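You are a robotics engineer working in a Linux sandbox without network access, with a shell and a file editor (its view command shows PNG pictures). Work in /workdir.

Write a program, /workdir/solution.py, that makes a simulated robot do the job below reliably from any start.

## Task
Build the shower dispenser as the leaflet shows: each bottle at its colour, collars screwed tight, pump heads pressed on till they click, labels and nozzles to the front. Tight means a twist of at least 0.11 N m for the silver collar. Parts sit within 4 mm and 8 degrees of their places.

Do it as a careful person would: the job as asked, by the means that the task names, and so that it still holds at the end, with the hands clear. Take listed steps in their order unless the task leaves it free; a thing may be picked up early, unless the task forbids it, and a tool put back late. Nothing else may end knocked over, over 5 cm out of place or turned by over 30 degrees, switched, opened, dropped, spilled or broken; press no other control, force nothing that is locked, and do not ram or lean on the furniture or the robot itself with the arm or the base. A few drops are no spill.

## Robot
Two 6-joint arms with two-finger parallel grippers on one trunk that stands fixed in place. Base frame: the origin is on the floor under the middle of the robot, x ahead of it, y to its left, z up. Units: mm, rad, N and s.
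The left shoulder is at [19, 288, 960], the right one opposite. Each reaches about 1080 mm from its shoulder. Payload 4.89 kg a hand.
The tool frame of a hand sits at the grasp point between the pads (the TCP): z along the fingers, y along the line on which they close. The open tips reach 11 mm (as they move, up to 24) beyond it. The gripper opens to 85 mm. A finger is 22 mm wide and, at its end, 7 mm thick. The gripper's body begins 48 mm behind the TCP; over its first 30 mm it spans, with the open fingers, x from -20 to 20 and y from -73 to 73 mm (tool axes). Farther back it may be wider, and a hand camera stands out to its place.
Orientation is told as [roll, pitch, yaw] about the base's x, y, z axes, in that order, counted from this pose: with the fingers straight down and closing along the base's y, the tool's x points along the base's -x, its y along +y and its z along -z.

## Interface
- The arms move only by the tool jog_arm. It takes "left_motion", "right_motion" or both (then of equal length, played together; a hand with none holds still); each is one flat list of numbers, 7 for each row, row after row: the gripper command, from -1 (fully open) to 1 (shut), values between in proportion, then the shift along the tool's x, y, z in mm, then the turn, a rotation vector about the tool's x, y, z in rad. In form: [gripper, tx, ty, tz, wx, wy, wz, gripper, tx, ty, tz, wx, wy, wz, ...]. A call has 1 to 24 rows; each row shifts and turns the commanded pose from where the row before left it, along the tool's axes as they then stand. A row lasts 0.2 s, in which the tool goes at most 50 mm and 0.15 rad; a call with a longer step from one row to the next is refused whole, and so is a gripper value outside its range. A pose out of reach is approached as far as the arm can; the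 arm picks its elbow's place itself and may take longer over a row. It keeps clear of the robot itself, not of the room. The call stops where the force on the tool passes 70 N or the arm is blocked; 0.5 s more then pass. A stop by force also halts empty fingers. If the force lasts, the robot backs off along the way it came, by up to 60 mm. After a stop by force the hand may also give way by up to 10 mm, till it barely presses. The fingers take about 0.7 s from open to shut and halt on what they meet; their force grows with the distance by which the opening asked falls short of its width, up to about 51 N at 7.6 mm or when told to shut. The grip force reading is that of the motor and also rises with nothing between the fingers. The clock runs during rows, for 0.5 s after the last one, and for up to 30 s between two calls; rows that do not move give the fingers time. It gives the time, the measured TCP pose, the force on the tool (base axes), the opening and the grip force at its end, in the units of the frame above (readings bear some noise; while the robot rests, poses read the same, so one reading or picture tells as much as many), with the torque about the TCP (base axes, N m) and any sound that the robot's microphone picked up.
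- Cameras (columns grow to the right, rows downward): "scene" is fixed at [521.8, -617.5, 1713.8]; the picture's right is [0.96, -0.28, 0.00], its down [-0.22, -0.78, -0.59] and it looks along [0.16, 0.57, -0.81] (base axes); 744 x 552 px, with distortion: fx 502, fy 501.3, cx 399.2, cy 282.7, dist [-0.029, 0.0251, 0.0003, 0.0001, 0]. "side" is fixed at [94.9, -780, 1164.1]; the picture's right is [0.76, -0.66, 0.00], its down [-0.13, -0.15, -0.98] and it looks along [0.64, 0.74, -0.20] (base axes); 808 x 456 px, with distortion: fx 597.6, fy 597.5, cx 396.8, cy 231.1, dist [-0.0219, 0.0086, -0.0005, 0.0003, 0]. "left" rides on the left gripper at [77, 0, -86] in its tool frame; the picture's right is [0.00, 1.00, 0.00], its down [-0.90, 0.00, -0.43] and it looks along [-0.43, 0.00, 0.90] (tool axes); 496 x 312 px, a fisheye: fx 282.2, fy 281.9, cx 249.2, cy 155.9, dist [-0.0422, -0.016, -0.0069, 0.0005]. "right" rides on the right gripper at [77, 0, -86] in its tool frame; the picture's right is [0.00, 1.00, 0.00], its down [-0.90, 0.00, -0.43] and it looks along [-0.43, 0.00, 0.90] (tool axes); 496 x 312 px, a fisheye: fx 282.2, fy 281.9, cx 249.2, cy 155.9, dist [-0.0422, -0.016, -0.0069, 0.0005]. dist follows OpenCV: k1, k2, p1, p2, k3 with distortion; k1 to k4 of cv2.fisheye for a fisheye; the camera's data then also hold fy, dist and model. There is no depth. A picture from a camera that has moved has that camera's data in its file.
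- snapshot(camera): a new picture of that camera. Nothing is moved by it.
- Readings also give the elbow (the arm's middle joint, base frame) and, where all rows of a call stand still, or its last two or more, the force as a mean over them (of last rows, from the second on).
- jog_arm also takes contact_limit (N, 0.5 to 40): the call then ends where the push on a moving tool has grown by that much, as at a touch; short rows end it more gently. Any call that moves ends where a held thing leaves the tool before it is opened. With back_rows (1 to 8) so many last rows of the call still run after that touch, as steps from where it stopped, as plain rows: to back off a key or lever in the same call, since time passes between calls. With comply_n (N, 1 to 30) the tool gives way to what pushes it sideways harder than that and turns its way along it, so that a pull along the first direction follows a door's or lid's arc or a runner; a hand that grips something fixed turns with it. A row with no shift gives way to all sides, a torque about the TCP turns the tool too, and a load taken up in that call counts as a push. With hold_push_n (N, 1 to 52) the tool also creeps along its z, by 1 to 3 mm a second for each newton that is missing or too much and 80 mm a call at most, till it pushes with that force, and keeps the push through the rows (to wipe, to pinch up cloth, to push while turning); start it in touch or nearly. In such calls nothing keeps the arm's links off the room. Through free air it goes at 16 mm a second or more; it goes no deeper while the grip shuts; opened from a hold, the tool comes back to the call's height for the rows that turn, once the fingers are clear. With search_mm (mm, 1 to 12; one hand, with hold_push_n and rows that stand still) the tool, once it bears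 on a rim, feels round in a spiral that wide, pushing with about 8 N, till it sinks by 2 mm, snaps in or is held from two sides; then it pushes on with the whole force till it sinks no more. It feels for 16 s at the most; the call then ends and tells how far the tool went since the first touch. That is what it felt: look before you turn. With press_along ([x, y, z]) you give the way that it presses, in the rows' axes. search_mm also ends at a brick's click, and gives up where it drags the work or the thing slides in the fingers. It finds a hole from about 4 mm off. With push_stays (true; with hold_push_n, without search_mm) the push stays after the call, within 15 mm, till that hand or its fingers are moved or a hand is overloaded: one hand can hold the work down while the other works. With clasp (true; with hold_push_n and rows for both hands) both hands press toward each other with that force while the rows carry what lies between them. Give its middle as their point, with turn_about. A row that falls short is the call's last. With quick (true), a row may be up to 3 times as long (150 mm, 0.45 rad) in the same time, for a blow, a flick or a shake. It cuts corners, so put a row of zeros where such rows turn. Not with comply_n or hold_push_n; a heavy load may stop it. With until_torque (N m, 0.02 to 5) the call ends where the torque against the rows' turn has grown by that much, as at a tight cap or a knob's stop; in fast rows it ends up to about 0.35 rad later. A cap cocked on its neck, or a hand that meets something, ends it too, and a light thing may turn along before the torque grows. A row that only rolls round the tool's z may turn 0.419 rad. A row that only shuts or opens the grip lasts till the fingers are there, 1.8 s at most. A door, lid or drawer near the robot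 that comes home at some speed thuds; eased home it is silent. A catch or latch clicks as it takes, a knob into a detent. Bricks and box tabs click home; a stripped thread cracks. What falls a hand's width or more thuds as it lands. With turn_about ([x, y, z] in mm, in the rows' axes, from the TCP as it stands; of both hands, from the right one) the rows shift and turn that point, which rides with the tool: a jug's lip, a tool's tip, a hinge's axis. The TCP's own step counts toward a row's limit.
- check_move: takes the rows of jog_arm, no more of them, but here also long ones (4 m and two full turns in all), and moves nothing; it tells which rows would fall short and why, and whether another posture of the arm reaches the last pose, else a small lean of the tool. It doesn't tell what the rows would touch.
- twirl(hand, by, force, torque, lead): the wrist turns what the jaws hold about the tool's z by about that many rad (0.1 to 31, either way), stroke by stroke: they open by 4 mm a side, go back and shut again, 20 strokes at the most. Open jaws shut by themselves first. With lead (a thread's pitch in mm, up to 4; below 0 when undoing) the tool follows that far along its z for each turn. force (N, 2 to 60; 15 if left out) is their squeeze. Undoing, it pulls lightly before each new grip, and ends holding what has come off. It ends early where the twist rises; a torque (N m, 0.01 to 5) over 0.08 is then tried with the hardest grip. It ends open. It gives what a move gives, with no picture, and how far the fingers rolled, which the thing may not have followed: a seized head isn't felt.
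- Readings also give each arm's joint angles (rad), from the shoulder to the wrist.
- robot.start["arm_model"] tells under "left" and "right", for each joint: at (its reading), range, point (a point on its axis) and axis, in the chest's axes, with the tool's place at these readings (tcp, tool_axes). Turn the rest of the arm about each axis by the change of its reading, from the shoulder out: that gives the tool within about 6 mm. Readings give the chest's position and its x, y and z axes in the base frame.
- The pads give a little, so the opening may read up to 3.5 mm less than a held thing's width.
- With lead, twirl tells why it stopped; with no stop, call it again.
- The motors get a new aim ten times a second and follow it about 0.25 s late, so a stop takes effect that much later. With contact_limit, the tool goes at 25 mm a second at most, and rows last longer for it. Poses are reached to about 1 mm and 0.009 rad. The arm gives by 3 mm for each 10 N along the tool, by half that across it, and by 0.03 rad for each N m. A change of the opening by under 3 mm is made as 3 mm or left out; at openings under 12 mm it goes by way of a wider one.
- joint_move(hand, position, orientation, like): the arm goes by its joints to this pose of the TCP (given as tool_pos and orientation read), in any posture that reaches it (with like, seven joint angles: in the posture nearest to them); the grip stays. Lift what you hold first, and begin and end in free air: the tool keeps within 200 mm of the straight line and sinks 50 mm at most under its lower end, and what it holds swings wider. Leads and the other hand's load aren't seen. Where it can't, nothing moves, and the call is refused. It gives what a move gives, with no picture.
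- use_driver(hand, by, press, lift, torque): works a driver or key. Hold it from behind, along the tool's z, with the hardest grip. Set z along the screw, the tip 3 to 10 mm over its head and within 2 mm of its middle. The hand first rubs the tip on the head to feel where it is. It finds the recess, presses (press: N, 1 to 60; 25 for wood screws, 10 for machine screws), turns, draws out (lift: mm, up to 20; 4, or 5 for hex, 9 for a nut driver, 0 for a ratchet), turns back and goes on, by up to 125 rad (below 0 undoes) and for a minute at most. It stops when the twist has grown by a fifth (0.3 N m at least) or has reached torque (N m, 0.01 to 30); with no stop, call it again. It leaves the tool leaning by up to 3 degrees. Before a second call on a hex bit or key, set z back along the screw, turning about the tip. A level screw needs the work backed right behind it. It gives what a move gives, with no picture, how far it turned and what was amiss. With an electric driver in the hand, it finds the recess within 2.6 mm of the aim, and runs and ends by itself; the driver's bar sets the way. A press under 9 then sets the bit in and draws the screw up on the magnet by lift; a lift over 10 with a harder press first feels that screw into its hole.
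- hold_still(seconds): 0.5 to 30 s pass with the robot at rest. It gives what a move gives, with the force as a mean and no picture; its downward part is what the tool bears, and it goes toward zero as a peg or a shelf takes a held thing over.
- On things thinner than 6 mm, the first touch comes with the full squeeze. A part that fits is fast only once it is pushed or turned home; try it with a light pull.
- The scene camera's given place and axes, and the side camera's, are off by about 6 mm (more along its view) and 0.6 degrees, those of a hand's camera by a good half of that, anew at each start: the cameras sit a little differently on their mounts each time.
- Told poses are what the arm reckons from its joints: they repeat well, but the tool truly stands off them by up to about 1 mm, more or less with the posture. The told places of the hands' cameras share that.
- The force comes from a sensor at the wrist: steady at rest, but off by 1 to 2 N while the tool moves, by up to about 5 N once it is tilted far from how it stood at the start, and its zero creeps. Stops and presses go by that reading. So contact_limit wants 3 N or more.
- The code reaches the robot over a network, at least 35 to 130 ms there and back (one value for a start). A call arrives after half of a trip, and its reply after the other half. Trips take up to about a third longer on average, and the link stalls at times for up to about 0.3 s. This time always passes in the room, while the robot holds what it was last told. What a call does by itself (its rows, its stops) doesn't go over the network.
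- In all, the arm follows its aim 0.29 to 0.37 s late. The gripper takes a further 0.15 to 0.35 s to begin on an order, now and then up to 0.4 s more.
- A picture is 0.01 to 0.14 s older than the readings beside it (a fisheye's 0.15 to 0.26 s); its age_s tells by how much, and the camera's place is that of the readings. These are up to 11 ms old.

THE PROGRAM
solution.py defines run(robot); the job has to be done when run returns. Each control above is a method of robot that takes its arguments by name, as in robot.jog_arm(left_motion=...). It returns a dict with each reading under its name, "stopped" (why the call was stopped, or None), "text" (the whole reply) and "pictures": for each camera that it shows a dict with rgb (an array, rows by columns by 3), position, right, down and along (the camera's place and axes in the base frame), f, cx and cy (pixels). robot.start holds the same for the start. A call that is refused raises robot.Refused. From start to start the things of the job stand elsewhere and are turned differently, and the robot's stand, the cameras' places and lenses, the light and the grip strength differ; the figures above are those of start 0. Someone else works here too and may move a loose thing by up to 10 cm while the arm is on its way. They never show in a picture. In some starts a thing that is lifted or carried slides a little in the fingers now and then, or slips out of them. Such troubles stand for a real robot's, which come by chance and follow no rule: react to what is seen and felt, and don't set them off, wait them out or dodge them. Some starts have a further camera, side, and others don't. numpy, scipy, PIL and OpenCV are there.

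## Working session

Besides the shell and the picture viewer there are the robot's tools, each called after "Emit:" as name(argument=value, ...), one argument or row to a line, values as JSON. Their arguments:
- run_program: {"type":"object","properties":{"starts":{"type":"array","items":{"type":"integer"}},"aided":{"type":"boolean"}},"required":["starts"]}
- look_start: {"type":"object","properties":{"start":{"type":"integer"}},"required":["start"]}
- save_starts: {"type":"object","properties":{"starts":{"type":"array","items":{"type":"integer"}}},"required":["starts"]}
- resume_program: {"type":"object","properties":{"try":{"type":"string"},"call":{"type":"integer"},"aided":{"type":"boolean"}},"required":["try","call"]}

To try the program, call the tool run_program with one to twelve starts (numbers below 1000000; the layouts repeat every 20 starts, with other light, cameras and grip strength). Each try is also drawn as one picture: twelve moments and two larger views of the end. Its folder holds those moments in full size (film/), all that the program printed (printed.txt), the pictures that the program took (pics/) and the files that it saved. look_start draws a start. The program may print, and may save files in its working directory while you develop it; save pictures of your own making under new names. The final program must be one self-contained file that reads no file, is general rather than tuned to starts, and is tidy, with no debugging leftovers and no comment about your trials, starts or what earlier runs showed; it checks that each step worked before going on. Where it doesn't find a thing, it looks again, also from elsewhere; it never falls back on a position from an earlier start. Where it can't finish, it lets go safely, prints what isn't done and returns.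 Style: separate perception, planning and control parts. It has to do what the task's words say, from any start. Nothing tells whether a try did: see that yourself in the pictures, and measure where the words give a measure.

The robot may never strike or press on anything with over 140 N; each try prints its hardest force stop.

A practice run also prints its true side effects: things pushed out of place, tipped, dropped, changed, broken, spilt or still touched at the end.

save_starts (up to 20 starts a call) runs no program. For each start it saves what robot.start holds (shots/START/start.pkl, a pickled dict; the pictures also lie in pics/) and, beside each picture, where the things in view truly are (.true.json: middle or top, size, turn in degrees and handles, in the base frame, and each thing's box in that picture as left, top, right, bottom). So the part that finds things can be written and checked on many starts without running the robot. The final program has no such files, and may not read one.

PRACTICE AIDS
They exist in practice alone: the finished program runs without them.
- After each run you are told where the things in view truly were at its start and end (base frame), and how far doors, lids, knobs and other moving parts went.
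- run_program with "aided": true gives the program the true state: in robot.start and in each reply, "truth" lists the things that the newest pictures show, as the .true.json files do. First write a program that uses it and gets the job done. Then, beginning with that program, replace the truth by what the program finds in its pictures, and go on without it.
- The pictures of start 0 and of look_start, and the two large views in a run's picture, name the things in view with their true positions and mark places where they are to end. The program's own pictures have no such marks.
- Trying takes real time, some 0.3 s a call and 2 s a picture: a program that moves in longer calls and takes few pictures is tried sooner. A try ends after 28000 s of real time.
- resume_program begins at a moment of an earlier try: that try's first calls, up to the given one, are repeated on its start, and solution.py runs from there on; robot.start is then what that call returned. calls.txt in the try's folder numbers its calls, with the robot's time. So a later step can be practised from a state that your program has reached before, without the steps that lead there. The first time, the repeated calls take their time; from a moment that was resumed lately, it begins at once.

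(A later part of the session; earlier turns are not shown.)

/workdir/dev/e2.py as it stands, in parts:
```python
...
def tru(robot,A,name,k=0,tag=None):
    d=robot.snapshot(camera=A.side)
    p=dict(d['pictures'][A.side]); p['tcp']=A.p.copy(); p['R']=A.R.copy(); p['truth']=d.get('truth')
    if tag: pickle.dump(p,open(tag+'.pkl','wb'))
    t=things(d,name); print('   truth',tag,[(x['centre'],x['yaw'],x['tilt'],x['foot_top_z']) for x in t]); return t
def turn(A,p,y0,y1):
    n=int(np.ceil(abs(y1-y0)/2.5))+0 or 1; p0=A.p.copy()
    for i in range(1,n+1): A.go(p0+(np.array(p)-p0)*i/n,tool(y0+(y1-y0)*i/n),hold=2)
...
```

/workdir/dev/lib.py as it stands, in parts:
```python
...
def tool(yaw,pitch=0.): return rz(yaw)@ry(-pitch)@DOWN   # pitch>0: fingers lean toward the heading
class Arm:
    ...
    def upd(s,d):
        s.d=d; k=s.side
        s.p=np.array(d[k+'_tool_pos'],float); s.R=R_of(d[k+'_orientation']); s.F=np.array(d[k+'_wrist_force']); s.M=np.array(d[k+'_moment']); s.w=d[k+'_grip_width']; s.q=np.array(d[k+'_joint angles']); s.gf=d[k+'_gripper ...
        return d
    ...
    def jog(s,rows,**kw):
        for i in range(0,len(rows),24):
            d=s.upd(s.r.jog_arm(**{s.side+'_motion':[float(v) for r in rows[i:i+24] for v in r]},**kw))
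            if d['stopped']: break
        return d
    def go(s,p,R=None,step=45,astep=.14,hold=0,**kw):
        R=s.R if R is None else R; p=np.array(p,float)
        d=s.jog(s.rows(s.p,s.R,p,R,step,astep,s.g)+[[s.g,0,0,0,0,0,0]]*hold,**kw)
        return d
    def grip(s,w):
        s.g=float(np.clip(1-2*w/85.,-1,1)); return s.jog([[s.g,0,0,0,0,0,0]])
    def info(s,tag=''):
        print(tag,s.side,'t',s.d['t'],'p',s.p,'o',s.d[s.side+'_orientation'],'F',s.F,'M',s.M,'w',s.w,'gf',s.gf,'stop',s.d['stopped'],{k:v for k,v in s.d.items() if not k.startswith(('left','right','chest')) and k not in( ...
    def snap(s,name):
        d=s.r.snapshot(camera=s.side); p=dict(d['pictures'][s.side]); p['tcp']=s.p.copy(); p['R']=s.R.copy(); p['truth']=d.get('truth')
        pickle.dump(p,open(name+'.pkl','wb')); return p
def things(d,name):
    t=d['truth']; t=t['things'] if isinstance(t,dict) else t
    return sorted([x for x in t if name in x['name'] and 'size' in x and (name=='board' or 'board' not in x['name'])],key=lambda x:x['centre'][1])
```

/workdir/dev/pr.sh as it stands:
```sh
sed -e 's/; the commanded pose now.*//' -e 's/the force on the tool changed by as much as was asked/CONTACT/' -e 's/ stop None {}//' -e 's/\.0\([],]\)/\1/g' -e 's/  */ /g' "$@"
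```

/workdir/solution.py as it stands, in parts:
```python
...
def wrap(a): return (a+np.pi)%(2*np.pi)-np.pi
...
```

View /workdir/v/m.png

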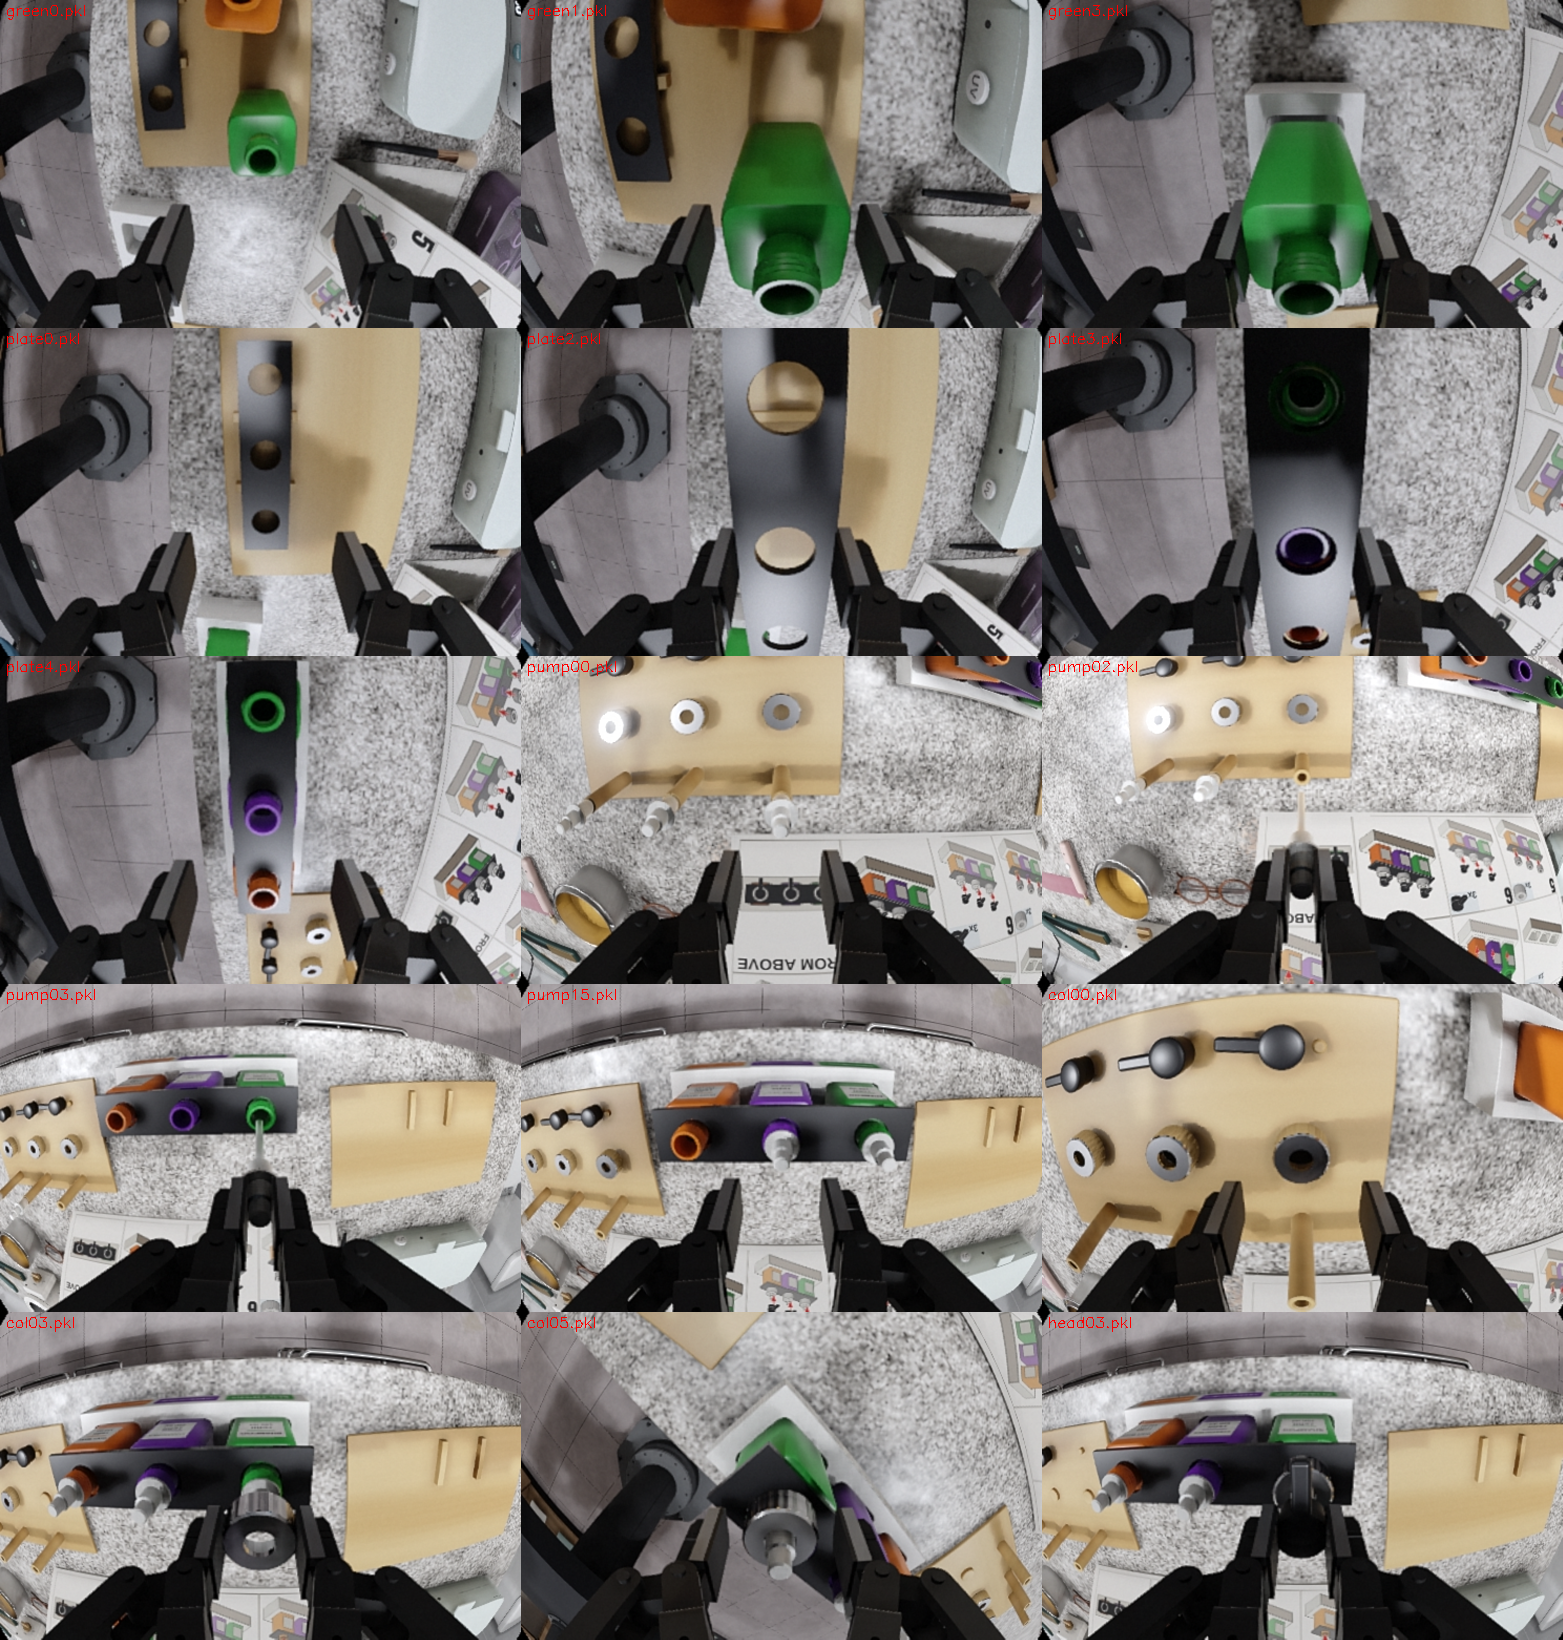

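```bash
cd /workdir
cat > dev/e3.py <<'E'
exec(open('/workdir/dev/e2.py').read().split('def run')[0]) if False else None
def run(robot):
    Rr=Arm(robot,'right'); Rr.g=1-2*Rr.w/85
    C=np.array([622.3,-71.7]); ax=np.array([0,-1.]); co=[(690,-435),(690,-355),(690,-275)]
    for k in(-1,0,1):
        p=np.array(co[1-k]); Rr.grip(52); Rr.go([p[0],p[1],1030],tool(0)); Rr.go([p[0],p[1],872],tool(0),step=25,hold=2); Rr.grip(0); Rr.info('grip')
        Rr.go([p[0],p[1],1020],tool(0),step=30,hold=2)
        q=C+60*k*ax; Rr.go([q[0],q[1],1020],tool(0),step=30,hold=3); Rr.go([q[0],q[1],1008],tool(0),hold=3); tru(robot,Rr,'collar',tag=f'col{k+1}3')
        Rr.go([q[0],q[1],955],tool(0),step=3,contact_limit=4); Rr.info('down'); tru(robot,Rr,'collar',tag=f'col{k+1}4')
        if Rr.p[2]>980: return
        if k==-1:
            for i in range(3):
                d=Rr.upd(robot.twirl(hand='right',by=25,force=25,torque=.16,lead=2.5)); Rr.info('twirl'); Rr.g=1-2*Rr.w/85; tru(robot,Rr,'collar',tag=f'col{k+1}5{i}')
            Rr.grip(0); Rr.info('g')
            for i in range(8): Rr.jog([[1,0,0,0,0,0,.01],[1,0,0,0,0,0,0],[1,0,0,0,0,0,0]]); Rr.info('tw')
            tru(robot,Rr,'collar'); tru(robot,Rr,'caddy')
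        else:
            done=False
            for s in range(6):
                Rr.grip(42); turn(Rr,Rr.p.copy(),Rr.d['right_orientation'][2],2.6); Rr.grip(0 if k else 27); Rr.info('regrip')
                for j in range(4):
                    d=Rr.jog([[Rr.g,0,0,.13,0,0,.325]]*4+[[Rr.g,0,0,0,0,0,0]]*2,until_torque=.1); Rr.info('turn')
                    if d['stopped']: done=True; break
                tru(robot,Rr,'collar')
                if done: break
            for i in range(14 if k else 4): Rr.jog([[Rr.g,0,0,0,0,0,.04],[Rr.g,0,0,0,0,0,0],[Rr.g,0,0,0,0,0,0]]); Rr.info('tw')
            tru(robot,Rr,'collar'); tru(robot,Rr,'caddy'); tru(robot,Rr,'bottle')
        Rr.grip(52); Rr.go([q[0],q[1],1030]); turn(Rr,[q[0],q[1],1030],Rr.d['right_orientation'][2],0); tru(robot,Rr,'caddy',tag=f'col{k+1}6')
    Rr.go([C[0]-90,C[1],980],tool(0,.9),hold=3); Rr.snap('end0')
E
python3 - <<'E'
s=open('/workdir/dev/e2.py').read().split('def run')[0]
open('/workdir/dev/lib.py','a').write(s.replace("[(x['centre'],x['yaw'],x['tilt'],x['foot_top_z']) for x in t]","[(x['centre'],x['yaw'],x['tilt']) for x in t if x['centre'][2]>856 or 'collar' not in name]"))
E
cat dev/lib.py dev/e3.py > solution.py
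```

```text
(no output)
```

Emit:
resume_program(
  try="runs/004_start0",
  call=145,
  aided=true,
)

```text
start 0: the program ran to its end; ended at 376 s after 41 calls; force stops 0; side effects: sd collar is still touched; picture: runs/005_start0/film.png
truly, at the start (base frame, mm): dispenser caddy middle [703.0, -110.0, 857.0], turned 138.0 degrees; green shampoo bottle middle [740.0, 135.0, 899.0], turned -84.0 degrees; white pump middle [747.0, -275.0, 906.0], turned -90.0 degrees; purple conditioner bottle middle [722.0, 294.0, 899.0], turned -84.0 degrees; white pump middle [747.0, -355.0, 906.0], turned -90.0 degrees; orange body wash bottle middle [719.0, 230.0, 899.0], turned 89.0 degrees; white pump middle [747.0, -435.0, 906.0], turned -90.0 degrees; black lock plate middle [641.0, 204.0, 857.0], turned -84.0 degrees; silver collar middle [690.0, -275.0, 855.0], turned -90.0 degrees; black pump head middle [628.0, -295.0, 856.0], turned -6.0 degrees; silver collar middle [690.0, -355.0, 855.0], turned -90.0 degrees; black pump head middle [630.0, -356.0, 856.0], turned 0.0 degrees; silver collar middle [690.0, -435.0, 855.0], turned -90.0 degrees; black pump head middle [630.0, -436.0, 856.0], turned 0.0 degrees; bottle board middle [691.0, 210.0, 846.0], turned -84.0 degrees; pump board middle [685.0, -355.0, 878.0], turned -90.0 degrees
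truly, at the end (base frame, mm): dispenser caddy middle [613.0, -72.0, 857.0], turned -99.0 degrees; green shampoo bottle middle [622.0, -12.0, 901.0], turned -102.0 degrees; white pump middle [622.0, -12.0, 921.0], turned -101.0 degrees; purple conditioner bottle middle [613.0, -72.0, 901.0], turned -98.0 degrees; white pump middle [613.0, -71.0, 921.0], turned -99.0 degrees; orange body wash bottle middle [604.0, -131.0, 901.0], turned -98.0 degrees; white pump middle [604.0, -131.0, 921.0], turned -96.0 degrees; black lock plate middle [613.0, -71.0, 935.0], turned -98.0 degrees; silver collar middle [622.0, -12.0, 950.0], turned -102.0 degrees; black pump head middle [628.0, -295.0, 856.0], turned -6.0 degrees; silver collar middle [622.0, -72.0, 987.0], turned -90.0 degrees; black pump head middle [630.0, -356.0, 856.0], turned 0.0 degrees; silver collar middle [690.0, -435.0, 855.0], turned -90.0 degrees; black pump head middle [630.0, -436.0, 856.0], turned 0.0 degrees; shower dispenser leaflet middle [909.0, -116.0, 971.0], turned -90.0 degrees; bottle board middle [691.0, 210.0, 846.0], turned -84.0 degrees
truly, parts that move: make-up drawer slides from 0 (shut) to 360 (open) mm: 0 at the start, 0 to 0 on the way, 0 at the end; UV steriliser start button slides from 0 (shut) to 2 (open) mm: -0 at the start, -0 to -0 on the way, -0 at the end; UV steriliser lid turns from 0 (shut) to 105 (open) degrees: -0 at the start, -0 to -0 on the way, -0 at the end; steamer nozzle turns from 0 (shut) to 30 (open) degrees: -0 at the start, -0 to -0 on the way, -0 at the end; wax pot's bail turns from 0 (shut) to 180 (open) degrees: -0 at the start, -0 to -0 on the way, -0 at the end; nail drawer slides from 0 (shut) to 360 (open) mm: 0 at the start, 0 to 0 on the way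, 0 at the end
 twist at the wrist rose to the torque asked for {'fingers rolled': 0.681, 'strokes': 2}
   truth col051 [([622.0, -12.0, 950.0], -89.0, 0)]
twirl right t 342.2 p [622.  -11.9 968.5] o [-0.01, -0.003, 0.789] F [0.3 0.2 0.3] M [-0.02  0.06  0.01] w 47.6 gf 0.2 stop the twist at the wrist rose to the torque asked for {'fingers rolled': 0.122, 'strokes': 2}
   truth col052 [([622.0, -12.0, 950.0], -99.0, 0)]
g right t 344.4 p [622.  -11.9 968.5] o [-0.01, -0.003, 0.789] F [0.6 0.1 0.4] M [0.01 0.09 0.01] w 31.6 gf 50.6 stop None {}
tw right t 345.7 p [621.9 -11.9 968.5] o [-0.009, -0.003, 0.78] F [0.4 0.2 0.1] M [-0.02  0.09  0.01] w 31.6 gf 50.3 stop None {}
tw right t 347.0 p [621.9 -11.9 968.5] o [-0.008, -0.004, 0.772] F [0.5 0.1 0. ] M [-0.01  0.08  0.02] w 31.6 gf 50.5 stop None {}
tw right t 348.3 p [621.9 -12.  968.5] o [-0.009, -0.003, 0.765] F [-0.2 -0.1  0.1] M [-0.03  0.02  0.04] w 31.6 gf 51.1 stop None {}
tw right t 349.6 p [622.  -12.1 968.6] o [-0.01, -0.004, 0.754] F [0.5 0.3 0.2] M [-0.13  0.03  0.03] w 31.6 gf 51.0 stop None {}
tw right t 350.8 p [622.  -12.2 968.6] o [-0.011, -0.004, 0.743] F [0.5 0.  0.1] M [-0.07  0.02  0.09] w 31.6 gf 50.6 stop None {}
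tw right t 352.1 p [622.  -12.3 968.6] o [-0.011, -0.004, 0.742] F [ 0.5  0.1 -0.1] M [-0.05  0.05  0.25] w 31.6 gf 51.4 stop None {}
tw right t 353.5 p [622.  -12.3 968.6] o [-0.009, -0.003, 0.733] F [0.5 0.1 0.2] M [-0.06  0.08  0.42] w 31.6 gf 50.9 stop None {}
tw right t 354.8 p [622.1 -12.3 968.6] o [-0.009, -0.002, 0.723] F [0.4 0.2 0.1] M [-0.06  0.06  0.41] w 31.6 gf 50.6 stop None {}
   truth None [([622.0, -12.0, 950.0], -102.0, 0)]
   truth None [([613.0, -72.0, 857.0], -99.0, 0)]
   truth col06 [([613.0, -72.0, 857.0], -99.0, 0)]
grip right t 367.2 p [ 690.3 -355.5  872.4] o [-0.007, 0.0, -0.002] F [0.3 0.1 0.8] M [-0.01  0.07  0.02] w 32.1 gf 50.8 stop None {}
   truth col13 [([622.0, -72.0, 991.0], -90.0, 0), ([622.0, -12.0, 950.0], -102.0, 0)]
down right t 375.4 p [ 622.4  -72.2 1005.1] o [0.0, 0.0, -0.003] F [0.7 0.1 1.5] M [-0.02  0.12  0.02] w 32.1 gf 50.8 stop stopped in row 3 (right hand): the force on the tool changed by as much as was asked; the commanded pose now lies on the row's line, as far along as the tool got {'stopped in row 3 (right hand)': "the force on the tool changed by as much as was asked; the commanded pose now lies on the row's line, as far along as the tool got"}
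   truth col14 [([622.0, -72.0, 987.0], -90.0, 0), ([622.0, -12.0, 950.0], -102.0, 0)]
```

```bash
cd /workdir; sh dev/pr.sh runs/005_start0/printed.txt | head -9 | cut -c1-300
```

```text
grip right t 225.0 p [ 690.5 -275. 871.7] o [0, 0, -0.002] F [0.5 0.1 0.5] M [0. 0.07 0.03] w 32.1 gf 49.6
 truth col03 [([622, -12, 990], -90, 0)]
down right t 235.3 p [622.8 -11.7 974.8] o [0, 0, 0.007] F [0.3 0.1 1.1] M [-0.03 0.05 0.02] w 32.1 gf 49.7 stop stopped in row 13 (right hand): CONTACT
 truth col04 [([622, -11, 958], -89, 0)]
twirl right t 303.6 p [622.4 -12.4 968.3] o [0.009, 0.007, -2.262] F [0.8 0.5 0.3] M [-0.08 0.12 0.02] w 48.0 gf 0.0 stop None {'fingers rolled': 17.977, 'strokes': 7}
 truth col050 [([622, -12, 951], -38, 0)]
twirl right t 328.4 p [622.1 -11.8 968.3] o [-0.011, -0.003, 1.012] F [0.5 0.5 0. ] M [-0.08 0.07 0.03] w 47.6 gf 0.0 stop the twist at the wrist rose to the torque asked for {'fingers rolled': 0.681, 'strokes': 2}
 truth col051 [([622, -12, 950], -89, 0)]
twirl right t 342.2 p [622. -11.9 968.5] o [-0.01, -0.003, 0.789] F [0.3 0.2 0.3] M [-0.02 0.06 0.01] w 47.6 gf 0.2 stop the twist at the wrist rose to the torque asked for {'fingers rolled': 0.122, 'strokes': 2}
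```

```bash
cd /workdir
cat > dev/e4.py <<'E'
def run(robot):
    L,Rr=Arm(robot,'left'),Arm(robot,'right')
    T=robot.start; known={}; held=[None]; cnt=[0]
    def see(A,tag):
        d=robot.snapshot(camera=A.side); cnt[0]+=1
        p=dict(d['pictures'][A.side]); p['tcp']=A.p.copy(); p['R']=A.R.copy(); p['truth']=d.get('truth'); p['w']=A.w; p['side']=A.side
        pickle.dump(p,open(f'{cnt[0]:03d}_{tag}.pkl','wb')); return d
    def near(d,name,p):
        t=things(d,name); return min(t,key=lambda x:np.linalg.norm(np.array(x['centre'])-p)) if t else None
    def inhand(A,name,tag):
        x=near(see(A,tag),name,A.p)
        if x is None: return None
        return np.r_[A.R.T@(np.array(x['centre'])-A.p),np.degrees(wrap(np.radians(x['yaw'])-A.d[A.side+'_orientation'][2])),x['tilt'],A.w].round(1)
    def yawof(A): return A.d[A.side+'_orientation'][2]
    def pick(A,name,x,yawf,zl,zg,zc,w,off=0):
        for i in range(4):
            def pose(x):
                a=np.radians(x['yaw']); return np.array(x['centre'])+off*np.array([-np.sin(a),np.cos(a),0]),yawf(a)
            p,y=pose(x); A.grip(w); A.go([A.p[0],A.p[1],max(A.p[2],zc)]); turn(A,[p[0],p[1],max(zc,zl)],yawof(A),y); A.go([p[0],p[1],zl],tool(y),hold=3)
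            x2=near(see(A,name.split()[-1]+'_look'),name,p) or x
            if np.linalg.norm(np.subtract(x2['centre'],x['centre']))>2: print('MOVED on way',name,x['centre'],x['yaw'],'->',x2['centre'],x2['yaw'],'t',A.d['t']); x=x2; continue
            A.go([p[0],p[1],zg],tool(y),step=20,hold=2); x2=near(see(A,name.split()[-1]+'_open'),name,p) or x
            if np.linalg.norm(np.subtract(x2['centre'],x['centre']))>2: print('MOVED on descent',name,x['centre'],x['yaw'],'->',x2['centre'],x2['yaw'],'t',A.d['t']); x=x2; continue
            A.grip(0); h0=inhand(A,name,name.split()[-1]+'_grip'); A.go([p[0],p[1],zc],tool(y),step=30,hold=2); h1=inhand(A,name,name.split()[-1]+'_lift')
            if h1 is None or h0 is None or np.abs(h1-h0).max()>1.9: print('SLIP lift',name,h0,h1,A.d['stopped'],A.d.get('heard'),'t',A.d['t'])
            if A.w<3:
                x=near(see(A,'lost'),name,p); print(' lost',x and (x['centre'],x['tilt']))
                if not x or x['tilt']>10: raise SystemError('lost')
                continue
            return y,h1
        raise SystemError('pick')
    def carry(A,name,q,y0,y1,zc,zh,h1):
        turn(A,[q[0],q[1],zc],y0,y1); st=A.d['stopped'],A.d.get('heard'); A.go([q[0],q[1],zh],tool(y1),step=25,hold=3); h2=inhand(A,name,name.split()[-1]+'_hover')
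        if h2 is None or np.abs(h2-h1).max()>1.9: print('SLIP carry',name,h1,h2,st,A.d['stopped'],A.d.get('heard'),'t',A.d['t'])
        if A.w<3: raise SystemError('lost')
    def done(A,name,q,w,z):
        s=A.p[2]; A.grip(w); A.go([A.p[0],A.p[1],z],hold=3); x=near(see(A,name.split()[-1]+'_done'),name,np.r_[q,950]); print(name,'tcp',s,x and (x['centre'],x['yaw'],x['tilt']))
    def body():
        cad=things(T,'caddy')[0]; c=np.array(cad['centre'])
        pl=np.array(things(T,'plate')[0]['centre']); pu=things(T,'white pump'); pc=np.array(pu[1]['centre'])
        L.go([560,260,1130],tool(0),hold=3); Rr.go([560,-260,1130],tool(0),hold=3); see(L,'survey'); see(Rr,'survey')
        Rr.go([480,-420,1150]); 
        def calviews(A):
            for y,pt,z in((0,0,1050),(1.5,0,1020),(0,.6,990),(-1.5,0,1020)):
                d=np.array([np.cos(y),np.sin(y)])*(0 if not pt else -70); A.go([c[0]-20+d[0],c[1]+d[1],z],tool(y,pt),hold=3); see(A,'cal')
            A.go([c[0]-20,c[1],1100],tool(0))
        calviews(L); L.go([480,420,1150]); calviews(Rr)
        C=np.array([(pl[0]+50+pc[0]-62)/2-20,(pl[1]+pc[1])/2]); 
        while np.linalg.norm(C+[0,60]-[60,-420])>850: C[0]-=5
        flip=[0]
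        def cyaw(a):
            y=wrap(a); flip[0]=abs(y+np.pi/2)>np.pi/2 and (y>0 or y<-np.pi); return wrap(y+np.pi) if y>0 else y
        y0,h=pick(Rr,'caddy',cad,cyaw,980,868,905,85)
        y1=np.pi/2 if flip[0] else -np.pi/2
        if flip[0] and y0<-2.5: y0+=0
        Rr.go([C[0],C[1],905],step=25); carry(Rr,'caddy',C,y0,y1,905,876,h); Rr.go([C[0],C[1],860],tool(y1),step=3,contact_limit=6); done(Rr,'caddy',C,85,1000)
        Rr.go([C[0]-10,C[1],1030],tool(0),hold=3); cad=things(see(Rr,'caddy_front'),'caddy')[0]; Rr.go([480,-420,1150])
        def place(A,k):
            x=things(see(A,'target'),'caddy')
            if x:
                if np.linalg.norm(np.subtract(x[0]['centre'],cad['centre']))>3: print('CADDY moved',cad['centre'],x[0]['centre'],x[0]['yaw'])
                cad.update(x[0])
            cy=np.radians(cad['yaw']); return np.array(cad['centre'][:2])+60*k*np.array([np.cos(cy),np.sin(cy)]),cy
        bs=np.array(things(T,'orange')[0]['centre'])
        for dy,y in((0,0),(-60,.9),(60,-.9)): L.go([bs[0]-30,bs[1]+dy,1070],tool(y),hold=3); see(L,'bottles')
        for name,k in(('green',-1),('orange',1),('purple',0)):
            def byaw(a):
                flip[0]=abs(wrap(a+np.pi/2))>np.pi/2+.3 or wrap(a)<-2.7 or wrap(a)>2.5; return wrap(a+np.pi) if flip[0] else wrap(a)
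            y0,h=pick(L,name,things(T,name)[0],byaw,1010,930,1050,60); y1=-np.pi/2+np.pi*flip[0]
            turn(L,[C[0]-50,C[1],1050],y0,y1); q,cy=place(L,k); y1=cy+np.pi*flip[0]; carry(L,name,q,y1,y1,1050,968,h)
            L.go([q[0],q[1],915],tool(y1),step=5,contact_limit=8); done(L,name,q,58,1030)
        y0,h=pick(L,'plate',things(T,'plate')[0],wrap,980,876,1010,60); L.go([C[0]-50,C[1],1030],tool(-np.pi/2),hold=3); q,cy=place(L,0); carry(L,'plate',q,cy,cy,1010,982,h)
        L.go([q[0],q[1],940],tool(cy),step=4,contact_limit=6); done(L,'plate',q,58,1030); L.go([480,420,1150],tool(0))
        Rr.go([pc[0]-40,pc[1],1050],tool(0),hold=3); see(Rr,'pboard')
        for k in(-1,0,1):
            y0,h=pick(Rr,'white pump',pu[1-k],lambda a:0,1000,967.5,1085,35); Rr.go([C[0]+15,C[1]-60*k,1085],hold=3); q,cy=place(Rr,k); carry(Rr,'white pump',q,0,0,1085,1078,h)
            Rr.go([q[0],q[1],965],tool(0),step=5,contact_limit=5); done(Rr,'white pump',q,35,1030)
        co=things(T,'collar')
        for k in(-1,0,1):
            y0,h=pick(Rr,'collar',co[1-k],lambda a:0,925,872,1025,52); Rr.go([C[0]+15,C[1]-60*k,1030],hold=3); q,cy=place(Rr,k)
            x=near(see(Rr,'stem'),'white pump',np.r_[q,921]); q=np.array(x['centre'][:2]); carry(Rr,'collar',q,0,0,1025,1008,h)
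            Rr.go([q[0],q[1],955],tool(0),step=3,contact_limit=4)
            if Rr.p[2]>978:
                Rr.info('collar high'); Rr.jog([[1,0,0,0,0,0,0]]*3,hold_push_n=6,search_mm=4); Rr.info('search')
                if Rr.p[2]>990: raise SystemError('collar')
            Rr.go(Rr.p+[0,0,.5]); tot=0; z0=Rr.p[2]; fin=False
            for s in range(6):
                if s: Rr.grip(42); turn(Rr,Rr.p.copy(),yawof(Rr),2.6); Rr.grip(0)
                a=yawof(Rr); n=int((a+2.6)/.2); Rr.jog([[1,0,0,.085,0,0,.2]]*n+[[1,0,0,0,0,0,0]]*2,until_torque=.08); tot+=a-yawof(Rr)
                if Rr.d['stopped']: fin=True; break
            print('  screw',round(tot,2),z0,Rr.p[2],Rr.F,Rr.M,Rr.d.get('heard'),(Rr.d['stopped'] or '')[:60]); ms=[]
            for i in range(6):
                Rr.jog([[1,0,0,0,0,0,.02],[1,0,0,0,0,0,0],[1,0,0,0,0,0,0]]); ms.append(float(Rr.M[2]))
                if Rr.M[2]>.25: break
            print('  tw',ms,Rr.d.get('heard')); done(Rr,'collar',q,48,1030); turn(Rr,[C[0],C[1],1040],yawof(Rr),0); place(Rr,0); C=np.array(cad['centre'][:2])
        he=things(T,'head')
        for k in(-1,0,1):
            def hyaw(a):
                flip[0]=abs(wrap(a+np.pi/2))>2.4; return wrap(a-np.pi/2) if flip[0] else wrap(a+np.pi/2)
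            y0,h=pick(Rr,'head',he[1-k],hyaw,925,873,1030,40,11.5); turn(Rr,[C[0]+15,C[1]-60*k,1040],y0,0); q,cy=place(Rr,k); y1=cy+np.pi/2
            if flip[0]: y1+=np.pi*.93
            x=near(see(Rr,'stem'),'white pump',np.r_[q,921]); q=np.array(x['centre'][:2]); carry(Rr,'head',q,0,y1,1030,1010,h)
            Rr.go([q[0],q[1],985],tool(y1),step=2,contact_limit=4); z0=Rr.p[2]; fs=[]
            for i in range(12):
                d=Rr.jog([[Rr.g,0,0,3,0,0,0]]); fs.append((float(Rr.p[2]),float(Rr.F[2])))
                if abs(Rr.F[2])>50 or d.get('heard'): break
            print('  press',z0,fs[-3:],d.get('heard')); Rr.go(Rr.p); done(Rr,'head',q,40,1050)
        turn(Rr,[C[0],C[1],1060],yawof(Rr),0); see(Rr,'end'); Rr.go([C[0]-90,C[1],1000],tool(0,.8),hold=3); see(Rr,'end')
    try: body()
    except SystemError as e: print('ABORT',e)
E
cat dev/lib.py dev/e4.py > solution.py
```

```text
(no output)
```

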